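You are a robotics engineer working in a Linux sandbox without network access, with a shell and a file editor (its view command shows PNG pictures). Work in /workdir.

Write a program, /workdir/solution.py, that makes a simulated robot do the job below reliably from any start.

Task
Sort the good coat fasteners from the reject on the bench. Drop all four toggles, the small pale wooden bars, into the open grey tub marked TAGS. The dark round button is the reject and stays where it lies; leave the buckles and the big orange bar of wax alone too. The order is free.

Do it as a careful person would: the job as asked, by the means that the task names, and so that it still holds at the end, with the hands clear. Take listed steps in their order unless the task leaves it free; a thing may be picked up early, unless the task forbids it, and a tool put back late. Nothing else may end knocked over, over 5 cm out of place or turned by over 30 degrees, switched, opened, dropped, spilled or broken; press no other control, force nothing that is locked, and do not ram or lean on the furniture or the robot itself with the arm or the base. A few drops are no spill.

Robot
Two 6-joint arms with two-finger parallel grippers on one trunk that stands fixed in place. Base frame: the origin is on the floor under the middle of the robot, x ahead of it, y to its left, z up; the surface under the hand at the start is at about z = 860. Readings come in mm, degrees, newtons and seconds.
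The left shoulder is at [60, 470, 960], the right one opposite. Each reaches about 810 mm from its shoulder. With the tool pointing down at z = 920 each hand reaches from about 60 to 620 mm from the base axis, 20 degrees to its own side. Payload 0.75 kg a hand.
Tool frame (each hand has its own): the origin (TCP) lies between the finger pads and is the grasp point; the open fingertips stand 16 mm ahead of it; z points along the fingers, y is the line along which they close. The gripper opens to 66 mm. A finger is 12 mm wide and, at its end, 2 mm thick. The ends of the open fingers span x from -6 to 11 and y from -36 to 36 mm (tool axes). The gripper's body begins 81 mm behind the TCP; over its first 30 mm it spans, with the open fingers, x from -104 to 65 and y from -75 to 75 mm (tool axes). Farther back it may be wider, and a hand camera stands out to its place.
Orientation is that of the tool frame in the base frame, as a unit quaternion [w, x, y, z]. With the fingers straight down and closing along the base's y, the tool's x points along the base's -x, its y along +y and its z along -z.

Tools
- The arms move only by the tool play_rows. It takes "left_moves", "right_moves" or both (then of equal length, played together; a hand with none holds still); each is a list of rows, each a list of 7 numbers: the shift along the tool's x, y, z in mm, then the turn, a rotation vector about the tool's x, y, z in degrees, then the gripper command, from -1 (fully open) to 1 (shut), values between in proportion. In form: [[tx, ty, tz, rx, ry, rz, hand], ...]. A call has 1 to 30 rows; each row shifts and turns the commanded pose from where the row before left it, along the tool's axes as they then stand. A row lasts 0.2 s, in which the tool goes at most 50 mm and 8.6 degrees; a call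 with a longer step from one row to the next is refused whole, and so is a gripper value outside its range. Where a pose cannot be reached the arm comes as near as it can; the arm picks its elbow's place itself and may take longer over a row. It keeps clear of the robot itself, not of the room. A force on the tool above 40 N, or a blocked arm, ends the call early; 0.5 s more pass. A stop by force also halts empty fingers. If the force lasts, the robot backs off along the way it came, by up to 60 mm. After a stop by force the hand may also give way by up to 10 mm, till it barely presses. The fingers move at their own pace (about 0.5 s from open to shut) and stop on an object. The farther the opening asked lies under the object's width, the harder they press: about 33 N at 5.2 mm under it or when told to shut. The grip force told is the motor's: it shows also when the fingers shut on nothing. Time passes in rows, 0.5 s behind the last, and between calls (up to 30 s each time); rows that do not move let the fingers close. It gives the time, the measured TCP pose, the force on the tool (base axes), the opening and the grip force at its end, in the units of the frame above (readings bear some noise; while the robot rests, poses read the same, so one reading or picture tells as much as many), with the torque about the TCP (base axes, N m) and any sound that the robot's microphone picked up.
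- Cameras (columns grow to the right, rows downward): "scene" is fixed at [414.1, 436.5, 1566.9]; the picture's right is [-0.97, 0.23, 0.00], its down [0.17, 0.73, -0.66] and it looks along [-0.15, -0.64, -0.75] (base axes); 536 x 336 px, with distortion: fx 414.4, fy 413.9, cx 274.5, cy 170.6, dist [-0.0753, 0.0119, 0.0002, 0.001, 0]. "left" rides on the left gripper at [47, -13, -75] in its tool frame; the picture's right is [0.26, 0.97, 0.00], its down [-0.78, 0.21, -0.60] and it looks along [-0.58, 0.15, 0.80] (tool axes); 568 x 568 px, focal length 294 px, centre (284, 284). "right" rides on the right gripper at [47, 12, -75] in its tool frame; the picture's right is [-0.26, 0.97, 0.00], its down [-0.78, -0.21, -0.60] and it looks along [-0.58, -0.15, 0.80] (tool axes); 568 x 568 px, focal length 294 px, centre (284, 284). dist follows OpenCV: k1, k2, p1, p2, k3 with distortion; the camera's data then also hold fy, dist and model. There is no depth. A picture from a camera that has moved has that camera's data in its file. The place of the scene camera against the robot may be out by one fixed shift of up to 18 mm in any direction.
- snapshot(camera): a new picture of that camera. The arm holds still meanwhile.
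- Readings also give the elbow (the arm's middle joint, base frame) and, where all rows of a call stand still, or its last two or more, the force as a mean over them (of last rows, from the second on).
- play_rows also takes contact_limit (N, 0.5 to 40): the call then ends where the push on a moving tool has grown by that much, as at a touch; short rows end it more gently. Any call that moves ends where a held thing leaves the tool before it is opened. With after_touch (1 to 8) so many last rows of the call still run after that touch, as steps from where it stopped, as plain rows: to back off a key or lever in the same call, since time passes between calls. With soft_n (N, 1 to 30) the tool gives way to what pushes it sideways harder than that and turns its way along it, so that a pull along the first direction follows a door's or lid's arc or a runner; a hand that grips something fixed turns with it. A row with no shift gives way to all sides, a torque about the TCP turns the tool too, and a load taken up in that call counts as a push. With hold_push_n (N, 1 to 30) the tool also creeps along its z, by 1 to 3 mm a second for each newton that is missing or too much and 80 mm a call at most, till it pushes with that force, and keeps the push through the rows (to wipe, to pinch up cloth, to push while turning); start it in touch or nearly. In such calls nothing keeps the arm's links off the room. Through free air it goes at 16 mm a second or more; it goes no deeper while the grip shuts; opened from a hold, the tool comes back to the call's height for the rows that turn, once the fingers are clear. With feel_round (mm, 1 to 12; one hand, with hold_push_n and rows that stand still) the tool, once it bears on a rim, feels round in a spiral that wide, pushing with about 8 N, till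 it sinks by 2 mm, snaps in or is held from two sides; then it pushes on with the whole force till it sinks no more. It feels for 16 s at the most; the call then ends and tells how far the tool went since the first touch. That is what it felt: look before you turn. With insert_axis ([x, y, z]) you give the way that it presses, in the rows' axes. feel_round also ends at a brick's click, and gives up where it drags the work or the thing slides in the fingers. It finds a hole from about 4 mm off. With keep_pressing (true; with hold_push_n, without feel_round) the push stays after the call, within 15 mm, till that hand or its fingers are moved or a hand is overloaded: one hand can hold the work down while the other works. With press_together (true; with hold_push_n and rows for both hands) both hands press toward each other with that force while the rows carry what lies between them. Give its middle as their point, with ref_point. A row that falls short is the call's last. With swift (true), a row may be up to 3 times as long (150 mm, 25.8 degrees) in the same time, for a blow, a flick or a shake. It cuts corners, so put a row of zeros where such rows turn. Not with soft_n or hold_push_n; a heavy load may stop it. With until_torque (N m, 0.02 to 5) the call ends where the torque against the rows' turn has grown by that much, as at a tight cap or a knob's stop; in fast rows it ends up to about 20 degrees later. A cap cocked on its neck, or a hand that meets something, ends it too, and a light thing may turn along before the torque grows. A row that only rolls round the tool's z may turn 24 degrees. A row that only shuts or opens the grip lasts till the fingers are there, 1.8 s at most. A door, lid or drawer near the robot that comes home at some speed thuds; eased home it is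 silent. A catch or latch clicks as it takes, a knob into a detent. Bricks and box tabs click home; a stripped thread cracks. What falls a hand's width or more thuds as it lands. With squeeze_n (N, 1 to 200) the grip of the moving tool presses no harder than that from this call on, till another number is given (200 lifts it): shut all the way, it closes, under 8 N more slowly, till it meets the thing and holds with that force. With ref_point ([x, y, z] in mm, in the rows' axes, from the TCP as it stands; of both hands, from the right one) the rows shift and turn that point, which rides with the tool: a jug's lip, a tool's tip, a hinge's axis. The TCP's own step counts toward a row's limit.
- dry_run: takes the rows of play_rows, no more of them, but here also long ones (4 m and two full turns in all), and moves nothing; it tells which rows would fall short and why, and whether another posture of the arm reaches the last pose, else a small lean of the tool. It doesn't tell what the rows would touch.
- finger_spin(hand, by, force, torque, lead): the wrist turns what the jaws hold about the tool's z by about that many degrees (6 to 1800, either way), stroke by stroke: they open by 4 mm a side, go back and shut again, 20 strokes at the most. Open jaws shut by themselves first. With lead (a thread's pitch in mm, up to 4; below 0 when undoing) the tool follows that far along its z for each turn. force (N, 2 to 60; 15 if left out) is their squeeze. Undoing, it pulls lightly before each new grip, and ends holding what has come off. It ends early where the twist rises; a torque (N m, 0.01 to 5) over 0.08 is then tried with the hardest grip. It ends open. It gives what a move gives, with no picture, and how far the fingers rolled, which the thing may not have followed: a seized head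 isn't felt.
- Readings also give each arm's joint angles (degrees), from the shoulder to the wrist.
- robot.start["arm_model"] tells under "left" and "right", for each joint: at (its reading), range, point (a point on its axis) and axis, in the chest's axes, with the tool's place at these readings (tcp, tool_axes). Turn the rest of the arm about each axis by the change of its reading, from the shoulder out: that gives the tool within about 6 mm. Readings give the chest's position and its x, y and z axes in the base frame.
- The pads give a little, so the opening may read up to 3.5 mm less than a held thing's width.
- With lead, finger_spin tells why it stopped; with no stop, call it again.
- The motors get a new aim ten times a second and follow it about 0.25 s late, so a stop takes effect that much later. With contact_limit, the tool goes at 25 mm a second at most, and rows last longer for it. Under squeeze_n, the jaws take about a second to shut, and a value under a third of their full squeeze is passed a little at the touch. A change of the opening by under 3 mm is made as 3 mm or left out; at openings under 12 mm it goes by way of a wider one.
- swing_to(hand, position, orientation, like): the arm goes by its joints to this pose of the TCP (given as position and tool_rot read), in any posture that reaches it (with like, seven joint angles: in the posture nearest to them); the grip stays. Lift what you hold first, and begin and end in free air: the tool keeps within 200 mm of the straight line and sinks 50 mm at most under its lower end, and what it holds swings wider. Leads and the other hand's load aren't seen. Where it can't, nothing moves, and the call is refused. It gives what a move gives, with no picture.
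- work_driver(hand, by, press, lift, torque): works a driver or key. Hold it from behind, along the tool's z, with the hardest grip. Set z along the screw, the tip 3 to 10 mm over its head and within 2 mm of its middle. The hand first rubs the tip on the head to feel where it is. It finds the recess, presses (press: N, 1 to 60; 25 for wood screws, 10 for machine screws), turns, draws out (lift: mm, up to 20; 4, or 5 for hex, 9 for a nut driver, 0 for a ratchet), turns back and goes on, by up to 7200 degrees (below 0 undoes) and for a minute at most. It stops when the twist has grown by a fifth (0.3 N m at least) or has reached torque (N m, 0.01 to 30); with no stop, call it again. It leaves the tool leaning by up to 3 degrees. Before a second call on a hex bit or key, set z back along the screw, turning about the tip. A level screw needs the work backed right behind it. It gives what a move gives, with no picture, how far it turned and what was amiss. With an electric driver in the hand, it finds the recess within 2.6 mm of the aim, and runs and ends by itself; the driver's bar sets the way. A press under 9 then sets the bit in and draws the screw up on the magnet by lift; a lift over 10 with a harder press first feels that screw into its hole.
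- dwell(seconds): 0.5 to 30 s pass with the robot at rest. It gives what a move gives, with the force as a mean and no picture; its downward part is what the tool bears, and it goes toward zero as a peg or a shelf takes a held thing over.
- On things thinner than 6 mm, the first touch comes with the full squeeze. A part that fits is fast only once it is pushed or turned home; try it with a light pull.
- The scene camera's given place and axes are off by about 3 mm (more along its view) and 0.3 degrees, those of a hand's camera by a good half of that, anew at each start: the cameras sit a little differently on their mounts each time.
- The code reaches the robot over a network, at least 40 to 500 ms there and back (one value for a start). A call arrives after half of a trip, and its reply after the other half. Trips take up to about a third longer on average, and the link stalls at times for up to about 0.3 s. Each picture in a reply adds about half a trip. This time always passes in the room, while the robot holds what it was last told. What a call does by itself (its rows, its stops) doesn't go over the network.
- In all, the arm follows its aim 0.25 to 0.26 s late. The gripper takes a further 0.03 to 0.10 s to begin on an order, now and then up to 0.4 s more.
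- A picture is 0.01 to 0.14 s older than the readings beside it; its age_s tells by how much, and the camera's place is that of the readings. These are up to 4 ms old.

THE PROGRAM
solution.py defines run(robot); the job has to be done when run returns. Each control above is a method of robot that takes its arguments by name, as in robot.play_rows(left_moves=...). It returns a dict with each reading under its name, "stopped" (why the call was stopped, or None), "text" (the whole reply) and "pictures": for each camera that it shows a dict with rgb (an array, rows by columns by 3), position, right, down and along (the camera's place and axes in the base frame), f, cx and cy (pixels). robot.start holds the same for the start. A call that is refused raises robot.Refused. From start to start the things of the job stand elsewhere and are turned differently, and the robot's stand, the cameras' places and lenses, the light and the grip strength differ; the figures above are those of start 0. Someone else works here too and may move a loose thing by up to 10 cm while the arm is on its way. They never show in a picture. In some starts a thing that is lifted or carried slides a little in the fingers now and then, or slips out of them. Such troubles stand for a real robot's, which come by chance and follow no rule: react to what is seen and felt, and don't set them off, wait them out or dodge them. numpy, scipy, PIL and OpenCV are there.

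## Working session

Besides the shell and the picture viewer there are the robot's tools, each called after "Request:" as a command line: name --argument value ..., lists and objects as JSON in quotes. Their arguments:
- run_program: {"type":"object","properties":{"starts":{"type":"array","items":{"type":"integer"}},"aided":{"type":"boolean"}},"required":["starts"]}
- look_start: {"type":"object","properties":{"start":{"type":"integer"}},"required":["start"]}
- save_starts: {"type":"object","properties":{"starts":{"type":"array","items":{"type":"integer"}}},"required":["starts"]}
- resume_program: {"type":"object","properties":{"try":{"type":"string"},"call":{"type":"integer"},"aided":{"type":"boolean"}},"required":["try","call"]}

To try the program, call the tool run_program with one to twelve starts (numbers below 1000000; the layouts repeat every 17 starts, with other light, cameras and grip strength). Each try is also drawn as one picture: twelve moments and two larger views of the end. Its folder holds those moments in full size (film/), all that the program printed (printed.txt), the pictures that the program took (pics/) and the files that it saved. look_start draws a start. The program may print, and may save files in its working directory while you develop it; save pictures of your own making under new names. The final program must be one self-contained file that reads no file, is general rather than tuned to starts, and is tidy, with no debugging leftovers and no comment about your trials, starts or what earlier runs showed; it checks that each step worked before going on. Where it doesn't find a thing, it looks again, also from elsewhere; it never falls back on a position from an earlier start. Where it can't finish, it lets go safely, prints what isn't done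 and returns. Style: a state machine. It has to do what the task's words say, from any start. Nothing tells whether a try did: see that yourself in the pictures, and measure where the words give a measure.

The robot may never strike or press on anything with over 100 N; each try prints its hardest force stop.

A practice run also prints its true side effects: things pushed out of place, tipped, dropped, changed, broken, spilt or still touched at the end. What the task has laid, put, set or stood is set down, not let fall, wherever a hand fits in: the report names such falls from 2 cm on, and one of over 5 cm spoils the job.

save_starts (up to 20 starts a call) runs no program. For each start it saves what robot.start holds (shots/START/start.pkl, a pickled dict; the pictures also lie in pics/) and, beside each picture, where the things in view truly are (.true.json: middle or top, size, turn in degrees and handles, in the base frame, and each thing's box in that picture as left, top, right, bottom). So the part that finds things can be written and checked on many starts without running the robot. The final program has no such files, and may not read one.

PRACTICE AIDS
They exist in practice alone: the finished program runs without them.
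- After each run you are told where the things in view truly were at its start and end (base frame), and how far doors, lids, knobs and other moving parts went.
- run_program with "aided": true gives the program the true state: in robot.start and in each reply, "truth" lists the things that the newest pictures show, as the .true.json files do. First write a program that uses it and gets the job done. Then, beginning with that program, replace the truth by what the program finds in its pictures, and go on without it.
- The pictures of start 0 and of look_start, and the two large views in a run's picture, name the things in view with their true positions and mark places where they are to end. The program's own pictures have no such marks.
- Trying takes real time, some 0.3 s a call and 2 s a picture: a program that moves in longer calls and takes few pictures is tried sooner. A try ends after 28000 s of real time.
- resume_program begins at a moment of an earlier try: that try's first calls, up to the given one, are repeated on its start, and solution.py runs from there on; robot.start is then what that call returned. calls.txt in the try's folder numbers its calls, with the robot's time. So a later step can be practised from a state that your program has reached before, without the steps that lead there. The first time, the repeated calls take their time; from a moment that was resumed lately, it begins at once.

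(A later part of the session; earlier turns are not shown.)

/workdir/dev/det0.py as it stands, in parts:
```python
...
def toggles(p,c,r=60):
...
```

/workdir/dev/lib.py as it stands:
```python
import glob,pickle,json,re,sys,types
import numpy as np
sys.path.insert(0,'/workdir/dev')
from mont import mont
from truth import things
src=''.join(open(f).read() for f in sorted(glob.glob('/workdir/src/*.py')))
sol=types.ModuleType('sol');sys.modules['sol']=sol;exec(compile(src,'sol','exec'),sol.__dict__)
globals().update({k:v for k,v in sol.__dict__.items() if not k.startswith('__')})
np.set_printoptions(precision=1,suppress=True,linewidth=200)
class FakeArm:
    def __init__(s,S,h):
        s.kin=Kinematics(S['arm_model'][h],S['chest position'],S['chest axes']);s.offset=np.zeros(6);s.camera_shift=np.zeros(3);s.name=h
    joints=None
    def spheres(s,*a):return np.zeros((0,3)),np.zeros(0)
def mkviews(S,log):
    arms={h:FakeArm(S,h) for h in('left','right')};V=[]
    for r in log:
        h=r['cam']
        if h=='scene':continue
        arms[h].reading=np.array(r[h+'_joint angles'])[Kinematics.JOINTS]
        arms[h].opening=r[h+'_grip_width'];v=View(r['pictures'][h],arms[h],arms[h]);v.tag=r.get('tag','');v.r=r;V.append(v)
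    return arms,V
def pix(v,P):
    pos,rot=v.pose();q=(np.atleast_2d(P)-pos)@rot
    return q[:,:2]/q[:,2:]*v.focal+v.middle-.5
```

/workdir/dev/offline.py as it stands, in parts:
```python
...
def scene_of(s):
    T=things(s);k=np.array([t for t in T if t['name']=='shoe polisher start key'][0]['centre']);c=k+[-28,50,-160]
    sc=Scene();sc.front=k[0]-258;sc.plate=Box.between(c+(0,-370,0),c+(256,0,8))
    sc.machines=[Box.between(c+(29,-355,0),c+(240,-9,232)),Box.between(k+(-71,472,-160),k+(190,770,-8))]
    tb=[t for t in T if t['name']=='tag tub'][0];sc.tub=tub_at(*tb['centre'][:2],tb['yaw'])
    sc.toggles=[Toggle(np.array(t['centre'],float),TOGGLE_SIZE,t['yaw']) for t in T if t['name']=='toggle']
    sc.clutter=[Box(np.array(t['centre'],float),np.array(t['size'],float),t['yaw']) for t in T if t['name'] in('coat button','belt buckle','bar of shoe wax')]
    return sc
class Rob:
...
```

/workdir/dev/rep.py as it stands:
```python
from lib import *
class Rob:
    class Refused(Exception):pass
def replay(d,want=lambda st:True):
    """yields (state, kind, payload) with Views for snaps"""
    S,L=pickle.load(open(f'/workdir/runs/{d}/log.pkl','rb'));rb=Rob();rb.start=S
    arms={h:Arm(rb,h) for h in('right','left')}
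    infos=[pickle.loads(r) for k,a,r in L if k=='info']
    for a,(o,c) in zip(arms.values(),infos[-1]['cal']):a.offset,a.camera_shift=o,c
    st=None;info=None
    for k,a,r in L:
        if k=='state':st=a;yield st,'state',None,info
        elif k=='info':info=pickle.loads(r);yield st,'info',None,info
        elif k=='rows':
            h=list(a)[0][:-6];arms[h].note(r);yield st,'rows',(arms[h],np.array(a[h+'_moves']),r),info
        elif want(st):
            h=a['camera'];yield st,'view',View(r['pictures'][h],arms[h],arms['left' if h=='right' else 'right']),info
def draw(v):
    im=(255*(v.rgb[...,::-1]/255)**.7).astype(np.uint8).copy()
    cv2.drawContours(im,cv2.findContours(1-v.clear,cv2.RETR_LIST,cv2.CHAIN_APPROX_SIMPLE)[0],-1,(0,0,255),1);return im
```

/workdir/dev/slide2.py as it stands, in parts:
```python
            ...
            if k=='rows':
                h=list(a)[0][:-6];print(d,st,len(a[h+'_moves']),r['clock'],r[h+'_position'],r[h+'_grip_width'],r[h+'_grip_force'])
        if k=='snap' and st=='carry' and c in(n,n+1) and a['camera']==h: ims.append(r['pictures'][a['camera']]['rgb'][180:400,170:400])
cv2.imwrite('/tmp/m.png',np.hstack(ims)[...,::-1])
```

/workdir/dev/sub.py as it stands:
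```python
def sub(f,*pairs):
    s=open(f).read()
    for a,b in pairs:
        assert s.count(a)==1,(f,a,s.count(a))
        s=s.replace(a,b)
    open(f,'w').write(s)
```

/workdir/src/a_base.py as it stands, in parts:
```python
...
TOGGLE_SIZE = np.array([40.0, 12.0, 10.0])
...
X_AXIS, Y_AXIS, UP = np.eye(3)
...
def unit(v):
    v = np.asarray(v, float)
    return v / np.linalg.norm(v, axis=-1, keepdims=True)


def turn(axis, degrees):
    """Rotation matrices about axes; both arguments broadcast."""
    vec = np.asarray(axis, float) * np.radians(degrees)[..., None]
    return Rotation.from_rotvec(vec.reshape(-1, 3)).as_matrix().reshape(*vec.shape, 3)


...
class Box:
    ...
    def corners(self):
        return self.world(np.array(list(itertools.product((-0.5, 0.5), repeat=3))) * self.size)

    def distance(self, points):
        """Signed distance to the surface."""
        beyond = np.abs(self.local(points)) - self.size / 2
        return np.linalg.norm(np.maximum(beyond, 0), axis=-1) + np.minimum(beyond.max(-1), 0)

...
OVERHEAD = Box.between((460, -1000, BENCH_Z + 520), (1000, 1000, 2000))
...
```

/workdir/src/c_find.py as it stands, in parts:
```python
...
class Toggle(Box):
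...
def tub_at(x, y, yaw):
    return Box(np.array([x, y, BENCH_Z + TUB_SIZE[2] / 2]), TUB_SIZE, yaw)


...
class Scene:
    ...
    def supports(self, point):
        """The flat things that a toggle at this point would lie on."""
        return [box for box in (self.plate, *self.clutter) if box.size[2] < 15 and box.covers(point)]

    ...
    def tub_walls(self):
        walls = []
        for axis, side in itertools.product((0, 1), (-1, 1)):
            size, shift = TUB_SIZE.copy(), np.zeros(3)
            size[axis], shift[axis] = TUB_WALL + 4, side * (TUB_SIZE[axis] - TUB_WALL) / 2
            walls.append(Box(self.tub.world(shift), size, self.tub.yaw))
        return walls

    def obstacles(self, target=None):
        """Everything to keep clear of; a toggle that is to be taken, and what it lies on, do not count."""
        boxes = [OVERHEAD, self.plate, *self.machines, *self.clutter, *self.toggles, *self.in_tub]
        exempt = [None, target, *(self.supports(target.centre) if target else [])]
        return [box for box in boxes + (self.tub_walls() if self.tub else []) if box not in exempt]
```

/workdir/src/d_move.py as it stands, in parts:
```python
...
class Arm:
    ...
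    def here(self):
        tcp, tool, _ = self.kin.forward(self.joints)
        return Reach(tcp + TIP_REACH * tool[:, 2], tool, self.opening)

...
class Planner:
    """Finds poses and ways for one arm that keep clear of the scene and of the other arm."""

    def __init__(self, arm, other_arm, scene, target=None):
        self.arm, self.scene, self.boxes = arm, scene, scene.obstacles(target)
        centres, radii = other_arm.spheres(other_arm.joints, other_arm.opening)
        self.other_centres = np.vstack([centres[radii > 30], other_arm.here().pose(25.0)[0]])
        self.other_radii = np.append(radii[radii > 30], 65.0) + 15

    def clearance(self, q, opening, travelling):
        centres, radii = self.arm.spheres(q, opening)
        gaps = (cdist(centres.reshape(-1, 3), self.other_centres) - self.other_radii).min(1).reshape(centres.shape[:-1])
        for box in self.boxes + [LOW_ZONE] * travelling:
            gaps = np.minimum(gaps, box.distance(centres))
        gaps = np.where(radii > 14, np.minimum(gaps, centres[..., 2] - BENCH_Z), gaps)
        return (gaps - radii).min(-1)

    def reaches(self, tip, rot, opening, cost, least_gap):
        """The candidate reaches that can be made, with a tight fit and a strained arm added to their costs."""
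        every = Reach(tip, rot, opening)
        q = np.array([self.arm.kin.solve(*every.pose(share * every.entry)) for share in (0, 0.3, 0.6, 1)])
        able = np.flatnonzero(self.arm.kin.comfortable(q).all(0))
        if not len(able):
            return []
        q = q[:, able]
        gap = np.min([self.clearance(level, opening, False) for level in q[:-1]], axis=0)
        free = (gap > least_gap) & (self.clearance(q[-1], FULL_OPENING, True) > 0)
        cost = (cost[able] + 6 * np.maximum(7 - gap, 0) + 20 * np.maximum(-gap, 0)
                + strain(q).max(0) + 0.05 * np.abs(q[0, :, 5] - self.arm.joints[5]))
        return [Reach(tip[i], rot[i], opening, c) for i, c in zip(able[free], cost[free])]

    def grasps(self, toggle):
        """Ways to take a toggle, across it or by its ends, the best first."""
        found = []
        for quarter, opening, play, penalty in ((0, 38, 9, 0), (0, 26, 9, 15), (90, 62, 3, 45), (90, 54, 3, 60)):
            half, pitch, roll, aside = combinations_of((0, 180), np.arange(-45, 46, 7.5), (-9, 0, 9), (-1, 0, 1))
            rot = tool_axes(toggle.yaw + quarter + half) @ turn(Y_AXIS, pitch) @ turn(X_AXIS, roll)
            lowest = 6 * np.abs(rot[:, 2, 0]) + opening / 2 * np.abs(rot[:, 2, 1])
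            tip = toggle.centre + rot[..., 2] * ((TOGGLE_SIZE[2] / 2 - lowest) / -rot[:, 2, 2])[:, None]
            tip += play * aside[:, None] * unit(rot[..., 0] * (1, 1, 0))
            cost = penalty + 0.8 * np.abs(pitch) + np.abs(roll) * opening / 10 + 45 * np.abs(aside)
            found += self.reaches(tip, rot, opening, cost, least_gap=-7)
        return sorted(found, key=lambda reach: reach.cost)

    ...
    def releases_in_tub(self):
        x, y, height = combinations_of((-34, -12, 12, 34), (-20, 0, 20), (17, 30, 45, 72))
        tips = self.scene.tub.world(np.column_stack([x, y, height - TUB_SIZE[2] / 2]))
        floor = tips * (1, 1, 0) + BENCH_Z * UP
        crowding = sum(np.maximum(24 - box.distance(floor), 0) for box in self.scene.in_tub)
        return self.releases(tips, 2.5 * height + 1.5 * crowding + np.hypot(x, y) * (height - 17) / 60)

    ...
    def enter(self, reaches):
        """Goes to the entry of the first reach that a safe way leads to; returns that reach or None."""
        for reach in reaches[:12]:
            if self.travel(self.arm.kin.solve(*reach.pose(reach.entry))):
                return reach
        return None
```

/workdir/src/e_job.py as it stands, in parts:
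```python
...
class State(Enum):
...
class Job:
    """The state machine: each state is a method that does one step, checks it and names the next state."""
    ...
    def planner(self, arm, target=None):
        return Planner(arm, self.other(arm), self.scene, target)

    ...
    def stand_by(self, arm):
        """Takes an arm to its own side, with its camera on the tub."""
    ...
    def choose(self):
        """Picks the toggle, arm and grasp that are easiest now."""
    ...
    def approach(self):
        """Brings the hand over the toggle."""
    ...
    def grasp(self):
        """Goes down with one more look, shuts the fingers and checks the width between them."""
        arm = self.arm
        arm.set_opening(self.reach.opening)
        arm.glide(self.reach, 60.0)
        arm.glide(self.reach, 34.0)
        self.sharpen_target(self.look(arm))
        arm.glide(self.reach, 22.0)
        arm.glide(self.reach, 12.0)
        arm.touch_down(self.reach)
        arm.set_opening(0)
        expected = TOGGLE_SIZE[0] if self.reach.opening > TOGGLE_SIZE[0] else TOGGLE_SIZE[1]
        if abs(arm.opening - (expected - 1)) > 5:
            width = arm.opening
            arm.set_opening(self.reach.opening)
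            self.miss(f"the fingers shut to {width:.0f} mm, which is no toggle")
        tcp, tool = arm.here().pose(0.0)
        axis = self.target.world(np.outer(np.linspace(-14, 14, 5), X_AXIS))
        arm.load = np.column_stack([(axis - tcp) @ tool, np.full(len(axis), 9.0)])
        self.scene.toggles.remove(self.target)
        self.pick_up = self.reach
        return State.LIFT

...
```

Request:
run_program --starts '[2004,2013,2020,2023,2030,2035]'

```text
start 2004: the program ran to its end; ended at 897 s after 433 calls; force stops 0; side effects: none; picture: runs/011_start2004/film.png
truly, at the start (base frame, mm): toggle middle [418.0, -203.0, 865.0], turned 0.0 degrees; tag tub middle [377.0, -82.0, 890.0], turned 127.0 degrees; toggle middle [346.0, -203.0, 865.0], turned -50.0 degrees; toggle middle [357.0, 61.0, 865.0], turned -119.0 degrees; toggle middle [267.0, 127.0, 865.0], turned -176.0 degrees; shoe polisher stop key middle [508.0, -220.0, 1020.0], slid to -0.0 (shut 0.0, open 2.0); shoe polisher start key middle [508.0, -160.0, 1020.0], slid to -0.0 (shut 0.0, open 2.0); coat button middle [370.0, -308.0, 863.0], turned -90.0 degrees; shoe polisher brush middle [590.0, -370.0, 995.0], turned to 0.0 degrees (shut 0.0, open 360.0); bar of shoe wax middle [350.0, -438.0, 875.0], turned -6.0 degrees; belt buckle middle [321.0, 270.0, 864.0], turned -90.0 degrees; ultrasonic cleaner power switch middle [455.0, 355.0, 907.0], slid to -0.0 (shut 0.0, open 16.0); belt buckle middle [321.0, 380.0, 864.0], turned -90.0 degrees; leather shoe middle [430.0, -618.0, 906.0], turned -90.0 degrees; shoe care bench brushes drawer middle [442.0, -390.0, 694.0], slid to 0.0 (shut 0.0, open 300.0); ultrasonic cleaner timer dial middle [455.0, 420.0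, 907.0], turned to 0.0 degrees (shut 0.0, open 70.0)
truly, at the end (base frame, mm): toggle middle [356.0, -53.0, 869.0], turned -61.0 degrees; tag tub middle [377.0, -82.0, 890.0], turned 126.0 degrees; toggle middle [374.0, -119.0, 869.0], turned -56.0 degrees; toggle middle [387.0, -49.0, 869.0], turned -138.0 degrees; toggle middle [389.0, -93.0, 869.0], turned 140.0 degrees; belt buckle middle [321.0, 270.0, 864.0], turned -90.0 degrees; belt buckle middle [321.0, 380.0, 864.0], turned -90.0 degrees; shoe polisher stop key middle [508.0, -220.0, 1020.0], slid to -0.0 (shut 0.0, open 2.0); coat button middle [370.0, -308.0, 863.0], turned -90.0 degrees; ultrasonic cleaner power switch middle [455.0, 355.0, 907.0], slid to -0.0 (shut 0.0, open 16.0); bar of shoe wax middle [350.0, -438.0, 875.0], turned -6.0 degrees; ultrasonic cleaner timer dial middle [455.0, 420.0, 907.0], turned to 0.0 degrees (shut 0.0, open 70.0); shoe polisher start key middle [508.0, -160.0, 1020.0], slid to -0.0 (shut 0.0, open 2.0); shoe polisher brush middle [590.0, -370.0, 995.0], turned to 0.0 degrees (shut 0.0, open 360.0); ultrasonic cleaner start key middle [463.0, 510.0, 893.0], slid to -0.0 (shut 0.0, open 2.0); ultrasonic cleaner lid middle [575.0, 450.0, 977.0], turned to -0.0 degrees (shut 0.0, open 100.0)
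truly, parts that move: shoe polisher stop key slides from 0 (shut) to 2 (open) mm: -0 at the start, -0 to -0 on the way, -0 at the end; shoe polisher start key slides from 0 (shut) to 2 (open) mm: -0 at the start, -0 to -0 on the way, -0 at the end; shoe polisher brush turns from 0 (shut) to 360 (open) degrees: 0 at the start, 0 to 0 on the way, 0 at the end; ultrasonic cleaner power switch slides from 0 (shut) to 16 (open) mm: -0 at the start, -0 to -0 on the way, -0 at the end; shoe care bench brushes drawer slides from 0 (shut) to 300 (open) mm: 0 at the start, 0 to 0 on the way, 0 at the end; ultrasonic cleaner timer dial turns from 0 (shut) to 70 (open) degrees: 0 at the start, 0 to 0 on the way, 0 at the end; ultrasonic cleaner start key slides from 0 (shut) to 2 (open) mm: -0 at the start, -0 to -0 on the way, -0 at the end; ultrasonic cleaner lid turns from 0 (shut) to 100 (open) degrees: -0 at the start, -0 to -0 on the way, -0 at the end
CARRY: the left arm stopped: injected slip at [358.4, 14.2, 962.8]
GRASP: the toggle is not where it was
LIFT: the right arm stopped: injected slip at [376.2, -237.0, 965.1]
CARRY: the right arm stopped: injected slip at [374.7, -122.3, 974.4]
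CARRY: the left arm stopped: injected slip at [382.3, -28.1, 962.5]
All four toggles are in the tub.
surv(4) appr(l [355, 66] o38 c0 l0) gras(z1.2 w10.8) carr(h0 l0) reco() surv(4) appr(l [263, 131] o38 c2 l0) gras(z34.3 w37.6) reco() surv(4) appr(l [336, 74] o38 c2 l0) gras(z1.2 w10.8) carr(h17 l29) insp(1) appr(r [347, -201] o38 c27 l29) gras(z0.3 w10.8) reco() surv(3) appr(r [373, -231] o38 c2 l0) gras(z-1.6 w10.8) carr(h0 l0) reco() surv(2) appr(r [419, -200] o26 c36 l0) gras(z-2.1 w10.8) carr(h17 l0) insp(3) appr(l [367, 23] o38 c86 l22) gras(z2.9 w10.8) carr(h2 l22) reco() surv(0) veri(4) fini() t=896.8

start 2013: the program ran to its end; ended at 1184 s after 595 calls; force stops 0; side effects: none; picture: runs/011_start2013/film.png
truly, at the start (base frame, mm): toggle middle [416.0, -190.0, 865.0], turned 94.0 degrees; tag tub middle [371.0, -56.0, 890.0], turned 6.0 degrees; toggle middle [258.0, -72.0, 865.0], turned 2.0 degrees; toggle middle [344.0, 38.0, 865.0], turned 133.0 degrees; toggle middle [231.0, 140.0, 865.0], turned 176.0 degrees; shoe polisher start key middle [458.0, -160.0, 1020.0], slid to -0.0 (shut 0.0, open 2.0); shoe polisher stop key middle [458.0, -220.0, 1020.0], slid to -0.0 (shut 0.0, open 2.0); coat button middle [320.0, -284.0, 863.0], turned -90.0 degrees; belt buckle middle [271.0, 270.0, 864.0], turned -90.0 degrees; shoe polisher brush middle [540.0, -370.0, 995.0], turned to 0.0 degrees (shut 0.0, open 360.0); bar of shoe wax middle [300.0, -414.0, 875.0], turned -6.0 degrees; ultrasonic cleaner power switch middle [405.0, 355.0, 907.0], slid to -0.0 (shut 0.0, open 16.0); belt buckle middle [271.0, 380.0, 864.0], turned -90.0 degrees
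truly, at the end (base frame, mm): toggle middle [381.0, -38.0, 869.0], turned -14.0 degrees; tag tub middle [371.0, -56.0, 890.0], turned 6.0 degrees; toggle middle [347.0, -78.0, 869.0], turned 159.0 degrees; toggle middle [391.0, 74.0, 880.0], turned -97.0 degrees; toggle middle [365.0, -66.0, 869.0], turned 164.0 degrees; shoe polisher stop key middle [458.0, -220.0, 1020.0], slid to -0.0 (shut 0.0, open 2.0); ultrasonic cleaner power switch middle [405.0, 355.0, 907.0], slid to -0.0 (shut 0.0, open 16.0); shoe polisher start key middle [458.0, -160.0, 1020.0], slid to -0.0 (shut 0.0, open 2.0); belt buckle middle [271.0, 380.0, 864.0], turned -90.0 degrees; belt buckle middle [271.0, 270.0, 864.0], turned -90.0 degrees; coat button middle [320.0, -284.0, 863.0], turned -90.0 degrees; bar of shoe wax middle [300.0, -414.0, 875.0], turned -6.0 degrees; ultrasonic cleaner timer dial middle [405.0, 420.0, 907.0], turned to 0.0 degrees (shut 0.0, open 70.0); shoe polisher brush middle [540.0, -370.0, 995.0], turned to 0.0 degrees (shut 0.0, open 360.0); ultrasonic cleaner lid middle [525.0, 450.0, 977.0], turned to -0.0 degrees (shut 0.0, open 100.0); leather shoe middle [380.0, -618.0, 906.0], turned -90.0 degrees
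truly, parts that move: shoe polisher start key slides from 0 (shut) to 2 (open) mm: -0 at the start, -0 to -0 on the way, -0 at the end; shoe polisher stop key slides from 0 (shut) to 2 (open) mm: -0 at the start, -0 to -0 on the way, -0 at the end; shoe polisher brush turns from 0 (shut) to 360 (open) degrees: 0 at the start, 0 to 0 on the way, 0 at the end; ultrasonic cleaner power switch slides from 0 (shut) to 16 (open) mm: -0 at the start, -0 to -0 on the way, -0 at the end; ultrasonic cleaner lid turns from 0 (shut) to 100 (open) degrees: -0 at the start, -0 to -0 on the way, -0 at the end; shoe care bench brushes drawer slides from 0 (shut) to 300 (open) mm: 0 at the start, 0 to 0 on the way, 0 at the end; ultrasonic cleaner timer dial turns from 0 (shut) to 70 (open) degrees: 0 at the start, 0 to 0 on the way, 0 at the end; ultrasonic cleaner start key slides from 0 (shut) to 2 (open) mm: -0 at the start, -0 to -0 on the way, -0 at the end
CARRY: the right arm stopped: injected slip at [305.2, -57.7, 969.5]
LIFT: the left arm stopped: injected slip at [331.8, 56.7, 967.9]
CARRY: the left arm stopped: injected slip at [372.2, 7.9, 966.8]
Not done: 3 of 4 toggles were seen in the tub, 0 on the bench.
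surv(4) appr(r [258, -75] o38 c3 l0) gras(z-0.9 w10.8) carr(h0 l0) reco() surv(3) appr(l [235, 137] o38 c2 l0) gras(z0.8 w10.8) carr(h17 l20) insp(2) appr(l [346, 34] o38 c16 l15) gras(z2.3 w11.0) reco() surv(2) appr(l [332, 46] o38 c10 l7) gras(z1.1 w11.0) carr(h0 l7) reco() surv(1) appr(r [415, -194] o62 c109 l22) gras(z-1.5 w39.1) carr(h17 l20) insp(3) surv(0) veri(3) surv(0) veri(3) surv(0) veri(3) surv(0) veri(3) fini() t=1184.2

start 2020: the program ran to its end; ended at 831 s after 451 calls; force stops 0; side effects: none; picture: runs/011_start2020/film.png
truly, at the start (base frame, mm): toggle middle [359.0, -2.0, 865.0], turned -60.0 degrees; tag tub middle [447.0, 91.0, 890.0], turned 179.0 degrees; toggle middle [310.0, 59.0, 865.0], turned -165.0 degrees; toggle middle [387.0, 240.0, 865.0], turned 153.0 degrees; toggle middle [267.0, 205.0, 865.0], turned 80.0 degrees; ultrasonic cleaner power switch middle [455.0, 405.0, 907.0], slid to -0.0 (shut 0.0, open 16.0); ultrasonic cleaner timer dial middle [455.0, 470.0, 907.0], turned to 0.0 degrees (shut 0.0, open 70.0); shoe polisher start key middle [508.0, -110.0, 1020.0], slid to -0.0 (shut 0.0, open 2.0); belt buckle middle [321.0, 430.0, 864.0], turned -90.0 degrees; belt buckle middle [321.0, 320.0, 864.0], turned -90.0 degrees; coat button middle [370.0, -84.0, 863.0], turned -90.0 degrees; shoe polisher stop key middle [508.0, -170.0, 1020.0], slid to -0.0 (shut 0.0, open 2.0); ultrasonic cleaner lid middle [575.0, 500.0, 977.0], turned to -0.0 degrees (shut 0.0, open 100.0); bar of shoe wax middle [350.0, -214.0, 875.0], turned -6.0 degrees; ultrasonic cleaner start key middle [463.0, 560.0, 893.0], slid to -0.0 (shut 0.0, open 2.0); measuring jug middle [400.0, 770.0, 932.0], turned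 110.0 degrees
truly, at the end (base frame, mm): toggle middle [483.0, 70.0, 869.0], turned -85.0 degrees; tag tub middle [447.0, 91.0, 890.0], turned 179.0 degrees; toggle middle [435.0, 99.0, 869.0], turned -163.0 degrees; toggle middle [456.0, 123.0, 869.0], turned -149.0 degrees; toggle middle [450.0, 61.0, 869.0], turned -56.0 degrees; belt buckle middle [321.0, 320.0, 864.0], turned -90.0 degrees; bar of shoe wax middle [350.0, -214.0, 875.0], turned -6.0 degrees; belt buckle middle [321.0, 430.0, 864.0], turned -90.0 degrees; ultrasonic cleaner power switch middle [455.0, 405.0, 907.0], slid to -0.0 (shut 0.0, open 16.0); shoe polisher stop key middle [508.0, -170.0, 1020.0], slid to -0.0 (shut 0.0, open 2.0); ultrasonic cleaner timer dial middle [455.0, 470.0, 907.0], turned to 0.0 degrees (shut 0.0, open 70.0); shoe polisher start key middle [508.0, -110.0, 1020.0], slid to -0.0 (shut 0.0, open 2.0); shoe polisher brush middle [590.0, -320.0, 995.0], turned to 0.0 degrees (shut 0.0, open 360.0); coat button middle [370.0, -84.0, 863.0], turned -90.0 degrees; leather shoe middle [430.0, -568.0, 906.0], turned -90.0 degrees; ultrasonic cleaner lid middle [575.0, 500.0, 977.0], turned to -0.0 degrees (shut 0.0, open 100.0)
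truly, parts that move: ultrasonic cleaner power switch slides from 0 (shut) to 16 (open) mm: -0 at the start, -0 to -0 on the way, -0 at the end; ultrasonic cleaner timer dial turns from 0 (shut) to 70 (open) degrees: 0 at the start, 0 to 0 on the way, 0 at the end; shoe polisher start key slides from 0 (shut) to 2 (open) mm: -0 at the start, -0 to -0 on the way, -0 at the end; shoe polisher stop key slides from 0 (shut) to 2 (open) mm: -0 at the start, -0 to -0 on the way, -0 at the end; ultrasonic cleaner lid turns from 0 (shut) to 100 (open) degrees: -0 at the start, -0 to -0 on the way, -0 at the end; ultrasonic cleaner start key slides from 0 (shut) to 2 (open) mm: -0 at the start, -0 to -0 on the way, -0 at the end; shoe polisher brush turns from 0 (shut) to 360 (open) degrees: 0 at the start, 0 to 0 on the way, 0 at the end; shoe care bench wax drawer slides from 0 (shut) to 300 (open) mm: 0 at the start, 0 to 0 on the way, 0 at the end
GRASP: the fingers shut to 37 mm, which is no toggle
CARRY: the left arm stopped: injected slip at [411.7, 181.1, 978.4]
LIFT: the left arm stopped: injected slip at [394.1, 209.8, 966.9]
CARRY: the left arm stopped: injected slip at [442.7, 119.4, 973.2]
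CARRY: the left arm stopped: injected slip at [429.9, 88.4, 970.4]
All four toggles are in the tub.
surv(4) appr(l [265, 206] o38 c0 l0) gras(z-1.5 w38.8) reco() surv(4) appr(l [385, 240] o38 c2 l0) gras(z-1.8 w11.1) carr(h0 l0) reco() surv(4) appr(l [308, 60] o38 c3 l0) gras(z-1.4 w11.1) carr(h17 l0) insp(1) appr(l [413, 184] o38 c23 l22) gras(z-0.6 w11.1) reco() surv(3) appr(l [397, 204] o38 c1 l0) gras(z-2.2 w11.1) carr(h0 l0) reco() surv(2) appr(l [356, -1] o26 c67 l11) gras(z-1.4 w11.1) carr(h17 l20) insp(3) appr(l [265, 206] o38 c8 l0) gras(z-1.0 w11.1) carr(h0 l0) reco() surv(0) veri(4) fini() t=830.7

start 2023: the program ran to its end; ended at 907 s after 514 calls; force stops 0; side effects: none; picture: runs/011_start2023/film.png
truly, at the start (base frame, mm): toggle middle [355.0, -213.0, 865.0], turned 106.0 degrees; tag tub middle [442.0, -39.0, 890.0], turned 23.0 degrees; toggle middle [295.0, -180.0, 865.0], turned -68.0 degrees; toggle middle [321.0, 69.0, 865.0], turned 133.0 degrees; toggle middle [436.0, 94.0, 865.0], turned -63.0 degrees; shoe polisher start key middle [508.0, -210.0, 1020.0], slid to -0.0 (shut 0.0, open 2.0); shoe polisher stop key middle [508.0, -270.0, 1020.0], slid to -0.0 (shut 0.0, open 2.0); coat button middle [370.0, -315.0, 863.0], turned -90.0 degrees; belt buckle middle [321.0, 220.0, 864.0], turned -90.0 degrees; bar of shoe wax middle [350.0, -445.0, 875.0], turned -6.0 degrees; ultrasonic cleaner power switch middle [455.0, 305.0, 907.0], slid to -0.0 (shut 0.0, open 16.0); belt buckle middle [321.0, 330.0, 864.0], turned -90.0 degrees; shoe polisher brush middle [590.0, -420.0, 995.0], turned to 0.0 degrees (shut 0.0, open 360.0)
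truly, at the end (base frame, mm): toggle middle [530.0, -56.0, 869.0], turned 61.0 degrees; tag tub middle [523.0, -61.0, 890.0], turned 22.0 degrees; toggle middle [506.0, -45.0, 869.0], turned -81.0 degrees; toggle middle [507.0, -98.0, 870.0], turned 169.0 degrees; toggle middle [545.0, -85.0, 870.0], turned 32.0 degrees; shoe polisher stop key middle [508.0, -270.0, 1020.0], slid to -0.0 (shut 0.0, open 2.0); belt buckle middle [321.0, 330.0, 864.0], turned -90.0 degrees; shoe polisher start key middle [508.0, -210.0, 1020.0], slid to -0.0 (shut 0.0, open 2.0); coat button middle [370.0, -315.0, 863.0], turned -90.0 degrees; belt buckle middle [321.0, 220.0, 864.0], turned -90.0 degrees; ultrasonic cleaner power switch middle [455.0, 305.0, 907.0], slid to -0.0 (shut 0.0, open 16.0); bar of shoe wax middle [350.0, -445.0, 875.0], turned -6.0 degrees; ultrasonic cleaner lid middle [575.0, 400.0, 977.0], turned to -0.0 degrees (shut 0.0, open 100.0); shoe polisher brush middle [590.0, -420.0, 995.0], turned to 0.0 degrees (shut 0.0, open 360.0); measuring jug middle [400.0, 670.0, 932.0], turned 110.0 degrees
truly, parts that move: shoe polisher start key slides from 0 (shut) to 2 (open) mm: -0 at the start, -0 to -0 on the way, -0 at the end; shoe polisher stop key slides from 0 (shut) to 2 (open) mm: -0 at the start, -0 to -0 on the way, -0 at the end; ultrasonic cleaner power switch slides from 0 (shut) to 16 (open) mm: -0 at the start, -0 to -0 on the way, -0 at the end; shoe polisher brush turns from 0 (shut) to 360 (open) degrees: 0 at the start, 0 to 0 on the way, 0 at the end; ultrasonic cleaner lid turns from 0 (shut) to 100 (open) degrees: -0 at the start, -0 to -0 on the way, -0 at the end; ultrasonic cleaner timer dial turns from 0 (shut) to 70 (open) degrees: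 0 at the start, 0 to 0 on the way, 0 at the end; ultrasonic cleaner start key slides from 0 (shut) to 2 (open) mm: -0 at the start, -0 to -0 on the way, -0 at the end; shoe care bench brushes drawer slides from 0 (shut) to 300 (open) mm: 0 at the start, 0 to 0 on the way, 0 at the end
CARRY: the right arm stopped: injected slip at [345.2, -130.0, 981.6]
LIFT: the right arm stopped: injected slip at [368.7, -103.6, 977.2]
CARRY: the right arm stopped: injected slip at [440.3, -79.9, 975.6]
ALIGN: the toggle is not where it was
CARRY: the left arm stopped: injected slip at [496.4, 34.8, 1001.4]
All four toggles are in the tub.
surv(4) appr(r [295, -182] o38 c0 l0) gras(z-2.9 w11.1) carr(h0 l0) reco() surv(4) appr(r [354, -214] o38 c0 l0) gras(z-3.9 w10.9) carr(h17 l20) insp(1) appr(r [371, -105] o38 c3 l0) gras(z-3.9 w10.9) reco() surv(3) appr(r [368, -105] o38 c3 l0) gras(z-3.5 w11.1) carr(h0 l0) reco() surv(3) appr(r [337, -26] o38 c4 l0) gras(z-3.6 w10.9) carr(h30 l20) insp(2) appr(r [322, 71] o38 c41 l37) reco() surv(2) appr(l [434, 95] o38 c4 l0) gras(z-3.5 w10.9) carr(h0 l0) reco() surv(2) appr(l [518, 64] o62 c62 l15) gras(z-2.7 w38.9) carr(h45 l39) insp(3) appr(l [322, 71] o38 c3 l0) gras(z-3.4 w10.9) carr(h45 l40) insp(4) fini() t=906.5

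start 2030: the program ran to its end; ended at 815 s after 509 calls; force stops 0; side effects: none; picture: runs/011_start2030/film.png
truly, at the start (base frame, mm): toggle middle [416.0, -190.0, 865.0], turned 94.0 degrees; tag tub middle [371.0, -56.0, 890.0], turned 6.0 degrees; toggle middle [258.0, -72.0, 865.0], turned 2.0 degrees; toggle middle [344.0, 38.0, 865.0], turned 133.0 degrees; toggle middle [231.0, 140.0, 865.0], turned 176.0 degrees; shoe polisher start key middle [458.0, -160.0, 1020.0], slid to -0.0 (shut 0.0, open 2.0); shoe polisher stop key middle [458.0, -220.0, 1020.0], slid to -0.0 (shut 0.0, open 2.0); coat button middle [320.0, -284.0, 863.0], turned -90.0 degrees; belt buckle middle [271.0, 270.0, 864.0], turned -90.0 degrees; shoe polisher brush middle [540.0, -370.0, 995.0], turned to 0.0 degrees (shut 0.0, open 360.0); bar of shoe wax middle [300.0, -414.0, 875.0], turned -6.0 degrees; ultrasonic cleaner power switch middle [405.0, 355.0, 907.0], slid to -0.0 (shut 0.0, open 16.0); belt buckle middle [271.0, 380.0, 864.0], turned -90.0 degrees; ultrasonic cleaner timer dial middle [405.0, 420.0, 907.0], turned to 0.0 degrees (shut 0.0, open 70.0)
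truly, at the end (base frame, mm): toggle middle [328.0, -61.0, 869.0], turned 86.0 degrees; tag tub middle [371.0, -56.0, 890.0], turned 6.0 degrees; toggle middle [360.0, -59.0, 869.0], turned 119.0 degrees; toggle middle [404.0, -55.0, 869.0], turned -79.0 degrees; toggle middle [366.0, -26.0, 869.0], turned 93.0 degrees; shoe polisher stop key middle [458.0, -220.0, 1020.0], slid to -0.0 (shut 0.0, open 2.0); ultrasonic cleaner power switch middle [405.0, 355.0, 907.0], slid to -0.0 (shut 0.0, open 16.0); shoe polisher start key middle [458.0, -160.0, 1020.0], slid to -0.0 (shut 0.0, open 2.0); belt buckle middle [271.0, 270.0, 864.0], turned -90.0 degrees; belt buckle middle [271.0, 380.0, 864.0], turned -90.0 degrees; coat button middle [320.0, -284.0, 863.0], turned -90.0 degrees; bar of shoe wax middle [300.0, -414.0, 875.0], turned -6.0 degrees; ultrasonic cleaner timer dial middle [405.0, 420.0, 907.0], turned to 0.0 degrees (shut 0.0, open 70.0); shoe polisher brush middle [540.0, -370.0, 995.0], turned to 0.0 degrees (shut 0.0, open 360.0); ultrasonic cleaner lid middle [525.0, 450.0, 977.0], turned to -0.0 degrees (shut 0.0, open 100.0); leather shoe middle [380.0, -618.0, 906.0], turned -90.0 degrees
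truly, parts that move: shoe polisher start key slides from 0 (shut) to 2 (open) mm: -0 at the start, -0 to -0 on the way, -0 at the end; shoe polisher stop key slides from 0 (shut) to 2 (open) mm: -0 at the start, -0 to -0 on the way, -0 at the end; shoe polisher brush turns from 0 (shut) to 360 (open) degrees: 0 at the start, 0 to 0 on the way, 0 at the end; ultrasonic cleaner power switch slides from 0 (shut) to 16 (open) mm: -0 at the start, -0 to -0 on the way, -0 at the end; ultrasonic cleaner timer dial turns from 0 (shut) to 70 (open) degrees: 0 at the start, 0 to 0 on the way, 0 at the end; ultrasonic cleaner lid turns from 0 (shut) to 100 (open) degrees: -0 at the start, -0 to -0 on the way, -0 at the end; shoe care bench brushes drawer slides from 0 (shut) to 300 (open) mm: 0 at the start, 0 to 0 on the way, 0 at the end; ultrasonic cleaner start key slides from 0 (shut) to 2 (open) mm: -0 at the start, -0 to -0 on the way, -0 at the end
CARRY: the right arm stopped: injected slip at [294.2, -58.7, 970.2]
GRASP: the toggle is not where it was
LIFT: the left arm stopped: injected slip at [285.8, 204.4, 969.1]
CARRY: the left arm stopped: injected slip at [366.4, 55.5, 970.2]
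CARRY: the left arm stopped: injected slip at [374.9, -17.2, 967.4]
All four toggles are in the tub.
surv(4) appr(r [257, -75] o38 c3 l0) gras(z-0.3 w11.0) carr(h0 l0) reco() surv(3) appr(l [234, 138] o38 c2 l0) gras(z33.5 w38.0) reco() surv(4) appr(r [220, -61] o38 c0 l0) gras(z-0.5 w11.0) carr(h17 l0) insp(1) appr(l [285, 197] o38 c5 l0) gras(z0.6 w11.0) reco() surv(3) appr(l [284, 196] o38 c2 l0) gras(z0.3 w11.0) carr(h0 l0) reco() surv(3) appr(l [345, 34] o38 c17 l15) gras(z-0.3 w11.0) carr(h17 l20) insp(2) appr(l [391, 40] o26 c44 l8) gras(z0.5 w11.0) carr(h2 l9) reco() surv(1) appr(r [415, -194] o62 c92 l22) gras(z-0.7 w39.0) carr(h17 l0) insp(4) surv(0) veri(4) fini() t=814.7

start 2035: the program ran to its end; ended at 760 s after 462 calls; force stops 0; side effects: tag tub was pushed out of place; tag tub was dropped, not set down; picture: runs/011_start2035/film.png
truly, at the start (base frame, mm): toggle middle [518.0, -147.0, 865.0], turned -164.0 degrees; tag tub middle [401.0, -1.0, 890.0], turned 85.0 degrees; toggle middle [345.0, -257.0, 865.0], turned -75.0 degrees; toggle middle [415.0, 145.0, 865.0], turned -126.0 degrees; toggle middle [356.0, 108.0, 865.0], turned -87.0 degrees; shoe polisher start key middle [558.0, -210.0, 1020.0], slid to -0.0 (shut 0.0, open 2.0); coat button middle [420.0, -244.0, 863.0], turned -90.0 degrees; shoe polisher stop key middle [558.0, -270.0, 1020.0], slid to -0.0 (shut 0.0, open 2.0); belt buckle middle [371.0, 220.0, 864.0], turned -90.0 degrees; bar of shoe wax middle [400.0, -374.0, 875.0], turned -6.0 degrees; belt buckle middle [371.0, 330.0, 864.0], turned -90.0 degrees; ultrasonic cleaner timer dial middle [505.0, 370.0, 907.0], turned to 0.0 degrees (shut 0.0, open 70.0); shoe polisher brush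 middle [640.0, -420.0, 995.0], turned to 0.0 degrees (shut 0.0, open 360.0)
truly, at the end (base frame, mm): toggle middle [434.0, 34.0, 869.0], turned -9.0 degrees; tag tub middle [474.0, 29.0, 890.0], turned -160.0 degrees; toggle middle [441.0, 60.0, 869.0], turned 16.0 degrees; toggle middle [470.0, 5.0, 869.0], turned 160.0 degrees; toggle middle [440.0, 4.0, 870.0], turned -27.0 degrees; belt buckle middle [371.0, 330.0, 864.0], turned -90.0 degrees; bar of shoe wax middle [400.0, -374.0, 875.0], turned -6.0 degrees; belt buckle middle [371.0, 220.0, 864.0], turned -90.0 degrees; shoe polisher stop key middle [558.0, -270.0, 1020.0], slid to -0.0 (shut 0.0, open 2.0); coat button middle [420.0, -244.0, 863.0], turned -90.0 degrees; shoe polisher start key middle [558.0, -210.0, 1020.0], slid to -0.0 (shut 0.0, open 2.0); ultrasonic cleaner power switch middle [506.0, 305.0, 907.0], slid to -0.0 (shut 0.0, open 16.0); ultrasonic cleaner timer dial middle [505.0, 370.0, 907.0], turned to 0.0 degrees (shut 0.0, open 70.0); ultrasonic cleaner start key middle [513.0, 460.0, 893.0], slid to -0.0 (shut 0.0, open 2.0); ultrasonic cleaner lid middle [625.0, 400.0, 977.0], turned to -0.0 degrees (shut 0.0, open 100.0); shoe polisher brush middle [640.0, -420.0, 995.0], turned to 0.0 degrees (shut 0.0, open 360.0)
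truly, parts that move: shoe polisher start key slides from 0 (shut) to 2 (open) mm: -0 at the start, -0 to -0 on the way, -0 at the end; shoe polisher stop key slides from 0 (shut) to 2 (open) mm: -0 at the start, -0 to -0 on the way, -0 at the end; ultrasonic cleaner timer dial turns from 0 (shut) to 70 (open) degrees: 0 at the start, 0 to 0 on the way, 0 at the end; shoe polisher brush turns from 0 (shut) to 360 (open) degrees: 0 at the start, 0 to 0 on the way, 0 at the end; ultrasonic cleaner lid turns from 0 (shut) to 100 (open) degrees: -0 at the start, -0 to -0 on the way, -0 at the end; ultrasonic cleaner power switch slides from 0 (shut) to 16 (open) mm: -0 at the start, -0 to -0 on the way, -0 at the end; ultrasonic cleaner start key slides from 0 (shut) to 2 (open) mm: -0 at the start, -0 to -0 on the way, -0 at the end; shoe care bench wax drawer slides from 0 (shut) to 300 (open) mm: 0 at the start, 0 to 0 on the way, 0 at the end
CARRY: the left arm stopped: injected slip at [407.0, 91.2, 968.0]
LIFT: the left arm stopped: injected slip at [359.4, 122.2, 966.1]
CARRY: the left arm stopped: injected slip at [389.5, 38.1, 965.1]
CARRY: the left arm stopped: injected slip at [398.3, 11.7, 995.8]
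All four toggles are in the tub.
surv(4) appr(l [412, 143] o38 c1 l0) gras(z2.0 w10.8) carr(h0 l0) reco() surv(4) appr(r [339, -259] o38 c0 l0) gras(z1.3 w10.8) carr(h17 l10) insp(1) appr(l [353, 106] o38 c7 l7) gras(z2.6 w10.8) reco() surv(3) appr(l [355, 116] o38 c1 l0) gras(z1.7 w10.8) carr(h0 l0) reco() surv(2) appr(r [515, -150] o38 c69 l22) gras(z0.9 w10.8) carr(h17 l19) insp(3) appr(l [411, 76] o38 c89 l17) gras(z5.9 w14.0) carr(h4 l17) reco() surv(1) appr(l [353, 1] o38 c10 l7) gras(z1.2 w10.8) carr(h17 l20) insp(4) surv(0) veri(4) fini() t=760.4
```

```bash
cd /workdir/dev && cat > /tmp/a.py <<'EOF'
import sys; sys.path.insert(0,'/workdir/dev')
from rep import *
ims=[]
for d,N in (('011_start2020',1),('011_start2035',5)):
  n=0;o=[]
  for st,k,p,info in replay(d,lambda s:s in('grasp','survey')):
    if st=='grasp' and k=='state': n+=1
    if st=='grasp' and n==N:
        if k=='rows':
            a,rows,r=p; o.append((len(rows),rows[:,2].sum().round(1),rows[0,6].round(2),r['clock'],a.here().tip[2].round(1),r[a.name+'_force'],a.opening,r[a.name+'_grip_force']))
        if k=='view': ims.append(draw(p)[130:450,120:460])
  for x in o[-6:]:print(*x)
  print()
cv2.imwrite('/tmp/m.png',np.hstack(ims))
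EOF
python /tmp/a.py
```

```text
1 2.0 -0.15 106.1 859.1 [0.4, -0.6, 7.4] 38.1 0.0
1 2.0 -0.15 107.2 858.5 [0.9, 2.0, 13.1] 37.7 0.1
1 2.0 -0.15 108.3 858.5 [-0.3, 2.1, 20.3] 37.7 0.1
1 -5.0 -0.15 109.4 858.7 [0.6, 0.8, 7.5] 37.7 0.0
4 0.0 1.0 115.9 858.5 [-4.0, 6.4, 4.9] 36.6 21.8
4 0.0 -0.15 117.6 858.5 [-3.8, 4.7, 3.0] 38.8 1.0

1 2.0 -0.15 459.7 865.4 [-11.2, -7.4, 3.4] 37.8 0.1
1 2.0 -0.15 460.6 863.3 [-12.6, -9.7, 2.3] 37.8 0.0
1 2.0 -0.15 461.4 863.4 [-14.0, -9.8, 5.4] 37.6 0.0
1 2.0 -0.15 462.3 864.0 [-13.8, -10.1, 5.5] 37.6 0.0
1 -5.0 -0.15 463.2 863.0 [-1.3, -0.9, 3.4] 37.6 0.2
4 0.0 1.0 464.8 863.2 [-0.1, -0.5, 3.0] 10.8 32.8
```

View /tmp/m.png

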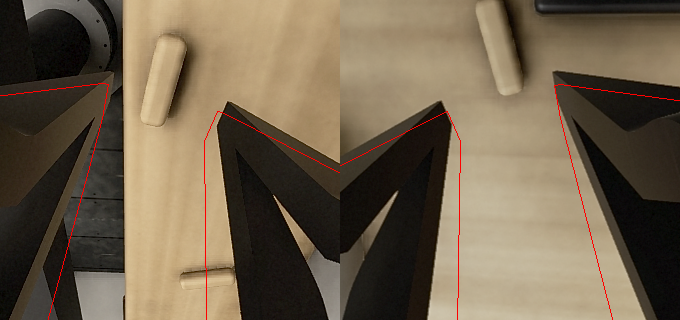

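```bash
cd /workdir && python - <<'EOF'
import sys; sys.path.insert(0,'dev')
from sub import sub
sub('src/c_find.py',
 ('''        """Everything to keep clear of; a toggle that is to be taken, and what it lies on, do not count."""
        boxes = [OVERHEAD, self.plate, *self.machines, *self.clutter, *self.toggles, *self.in_tub]
        exempt = [None, target, *(self.supports(target.centre) if target else [])]
        return [box for box in boxes + (self.tub_walls() if self.tub else []) if box not in exempt]
''','''        """Everything to keep clear of. To take a toggle, it and its support are exempt and the tub is solid."""
        boxes = [OVERHEAD, self.plate, *self.machines, *self.clutter, *self.toggles, *self.in_tub]
        if target:
            exempt = [target, *self.supports(target.centre)]
            return [box for box in (*boxes, self.tub) if box not in exempt]
        return [*boxes, *self.tub_walls()] if self.tub else list(filter(None, boxes))
'''))
sub('src/d_move.py',
 ('''        gap = np.min([self.clearance(level, opening, False) for level in q[:-1]], axis=0)
''','''        stages = [(q[2], opening), (q[1], opening), (q[0], opening), (q[0], opening - 12), (q[0], opening - 24)]
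        gap = np.min([self.clearance(posture, width, False) for posture, width in stages], axis=0)
'''),
 ('''            cost = penalty + 0.8 * np.abs(pitch) + np.abs(roll) * opening / 10 + 45 * np.abs(aside)
''','''            over_edge = tip[:, 0] - opening / 2 * np.abs(rot[:, 0, 1]) < self.scene.front + 3
            cost = penalty + 0.8 * np.abs(pitch) + np.abs(roll) * opening / 10 + 45 * np.abs(aside) + 50 * over_edge
'''))
sub('src/e_job.py',
 ("if abs(arm.opening - (expected - 1)) > 5:","if not expected - 5 < arm.opening < expected + 1:"))
EOF
cd dev; cat > rnd.py <<'EOF'
"""random layouts like the seen ones: planner feasibility"""
from offline import *
from multiprocessing import Pool
def stats():
    R=[]
    for s in range(17):
        sc=scene_of(s)
        R.append((sc.front,sc.tub.centre[0],sc.tub.centre[1],min(sc.tub.distance(t.centre) for t in sc.toggles),min(sc.machines[0].distance(t.centre) for t in sc.toggles),min(sc.plate.distance(t.centre) for t in sc.toggles),
          min(t.centre[0]-sc.front for t in sc.toggles),max(t.centre[0] for t in sc.toggles),max(abs(t.centre[1]) for t in sc.toggles),min(b.distance(t.centre) for t in sc.toggles for b in sc.clutter),sc.plate.distance(sc.tub.corners()).min(),sc.tub.corners()[:,0].min()-sc.front))
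    R=np.array(R);print('front tubx tuby t-tub t-pol t-plate t-front tx |ty| t-clut tub-plate tub-front');print(R.min(0));print(R.max(0))
def do(seed):
    s=seed%17;job=Job(Rob(s));job.scene=sc=scene_of(s);rng=np.random.default_rng(seed);out=[]
    for a in job.arms:job.stand_by(a)
    while 1:
        sc.tub=tub_at(rng.uniform(350,550),rng.uniform(-110,110),rng.uniform(0,180));c=sc.tub.corners()
        if sc.plate.distance(c).min()>10 and sc.plate.distance(sc.tub.centre)>65 and c[:,0].min()>sc.front+10:break
    sc.toggles=[]
    while len(sc.toggles)<4:
        t=Toggle(np.array([rng.uniform(sc.front+10,525),rng.uniform(-270,270),865]),TOGGLE_SIZE,rng.uniform(0,180))
        if sc.tub.distance(t.centre)>28 and sc.plate.distance(t.centre)>10 and min(b.distance(t.centre) for b in sc.clutter+sc.toggles+sc.machines)>28 and t.centre[0]<sc.front+230:sc.toggles.append(t)
    while sc.toggles:
        if job.choose()!=State.APPROACH:out+=[('NOPLAN',seed,t.centre[:2].round().tolist(),int(t.yaw),sc.tub.centre[:2].round().tolist(),int(sc.front)) for t in sc.toggles];break
        try:job.approach()
        except Stopped as e:out.append(('nowa',seed));continue
        a=job.arm;r=job.reach;sc.toggles.remove(job.target);a.ordered_opening=0;a.opening=11 if r.opening<40 else 39
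        p=job.planner(a);q=p.enter(p.releases_in_tub());out.append(('ok' if q else 'norel',seed,r.cost,q.tip[2]-860 if q else 0))
        a.ordered_opening=a.opening=66
        job.stand_by(a)
    return out
if __name__=='__main__':
    stats()
    with Pool(2) as p:R=sum(p.map(do,range(100,200)),[])
    ok=np.array([r[1:] for r in R if r[0]=='ok']);print(len(ok),'cost pct',np.percentile(ok[:,1],[50,90,99]),'heights',np.unique(ok[:,2],return_counts=True))
    for r in R:
        if r[0]!='ok':print(*r)
EOF
OMP_NUM_THREADS=1 python wall.py; time OMP_NUM_THREADS=1 timeout 500 python rnd.py
```

```text
near/side 122 none 0.01 cost>150 0.09 median 57.0
far 82 none 0.44 cost>150 0.63 median 267.0
[[  8.   4. 999. -21.  94. 471.]]
front tubx tuby t-tub t-pol t-plate t-front tx |ty| t-clut tub-plate tub-front
[200.  313.  -93.   34.7  43.   14.    6.  362.  141.   33.8   6.6 -22.2]
[300.  539.   91.   97.5 181.  152.   78.  518.  257.   94.3 161.6 165.3]
real	8m20.013s
user	0m0.326s
sys	0m0.047s
```

```bash
cd /workdir/dev; pkill -f rnd.py; python - <<'EOF'
from sub import sub
sub('rnd.py',("rng.uniform(350,550)","sc.front+rng.uniform(70,245)"),("c[:,0].min()>sc.front+10","c[:,0].min()>sc.front-20"),
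("    stats()\n",""),("    with Pool(2) as p:R=sum(p.map(do,range(100,200)),[])\n","    R=[];import time;t0=time.time()\n    with Pool(2) as p:\n        for r in p.imap_unordered(do,range(100,200)):\n            R+=r\n            if time.time()-t0>420:break\n"))
EOF
time OMP_NUM_THREADS=1 OPENBLAS_NUM_THREADS=1 timeout 560 python rnd.py
```

```text
143 cost pct [  4.8  55.8 225.5] heights (array([17., 30., 45., 72.]), array([109,  24,   9,   1]))
NOPLAN 105 [500.0, 22.0] 110 [482.0, 108.0] 300
real	7m3.447s
user	13m39.614s
sys	0m17.317s
```

```bash
cd /workdir && python - <<'EOF'
import sys; sys.path.insert(0,'dev')
from sub import sub
sub('src/d_move.py',
 ('''    """Finds poses and ways for one arm that keep clear of the scene and of the other arm."""
''','''    """Finds poses and ways for one arm that keep clear of the scene and of the other arm."""
    # Kinds of grasp: the hand's turn against the toggle, its opening, how far off the middle it may take it, cost.
    GRIPS = ((0, 38, 9, 0), (0, 26, 9, 15), (90, 62, 3, 45), (90, 54, 3, 60), (25, 36, 6, 70), (-25, 36, 6, 70))
'''),
 ('''"""Ways to take a toggle, across it or by its ends, the best first."""''','''"""Ways to take a toggle, across it, by its ends or askew, the best first."""'''),
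 ("for quarter, opening, play, penalty in ((0, 38, 9, 0), (0, 26, 9, 15), (90, 62, 3, 45), (90, 54, 3, 60)):","for skew, opening, play, penalty in self.GRIPS:"),
 ("toggle.yaw + quarter + half","toggle.yaw + skew + half"),
 ("tip += play * aside[:, None] * unit(rot[..., 0] * (1, 1, 0))","tip += play * aside[:, None] * turn(UP, toggle.yaw + 90 * round(skew / 90))[:, 0]"))
EOF
cd dev; export OMP_NUM_THREADS=1; python wall.py; python -c "
from rnd import *
import cProfile,pstats
pr=cProfile.Profile();pr.enable();print(do(105));pr.disable();pstats.Stats(pr).sort_stats('tottime').print_stats(5)" | grep -v '^$' | cut -c1-420
```

```text
near/side 122 none 0.0 cost>150 0.09 median 57.0
far 82 none 0.39 cost>150 0.62 median 231.0
[]
[('ok', 105, np.float64(8.231042045125513), np.float64(17.0)), ('ok', 105, np.float64(65.69358909454223), np.float64(17.0)), ('ok', 105, np.float64(2.1899911115694173), np.float64(45.0)), ('ok', 105, np.float64(230.4925020398363), np.float64(45.0))]
         871098 function calls (871088 primitive calls) in 22.993 seconds
   Ordered by: internal time
   List reduced from 256 to 5 due to restriction <5>
   ncalls  tottime  percall  cumtime  percall filename:lineno(function)
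    25962   14.490    0.001   14.490    0.001 {method 'reduce' of 'numpy.ufunc' objects}
     9487    2.131    0.000   17.314    0.002 sol:103(distance)
     9567    1.938    0.000    2.061    0.000 sol:94(local)
      802    1.461    0.002    1.461    0.002 {built-in method scipy.spatial._distance_pybind.cdist_euclidean}
      802    0.769    0.001   22.185    0.028 sol:777(clearance)
```

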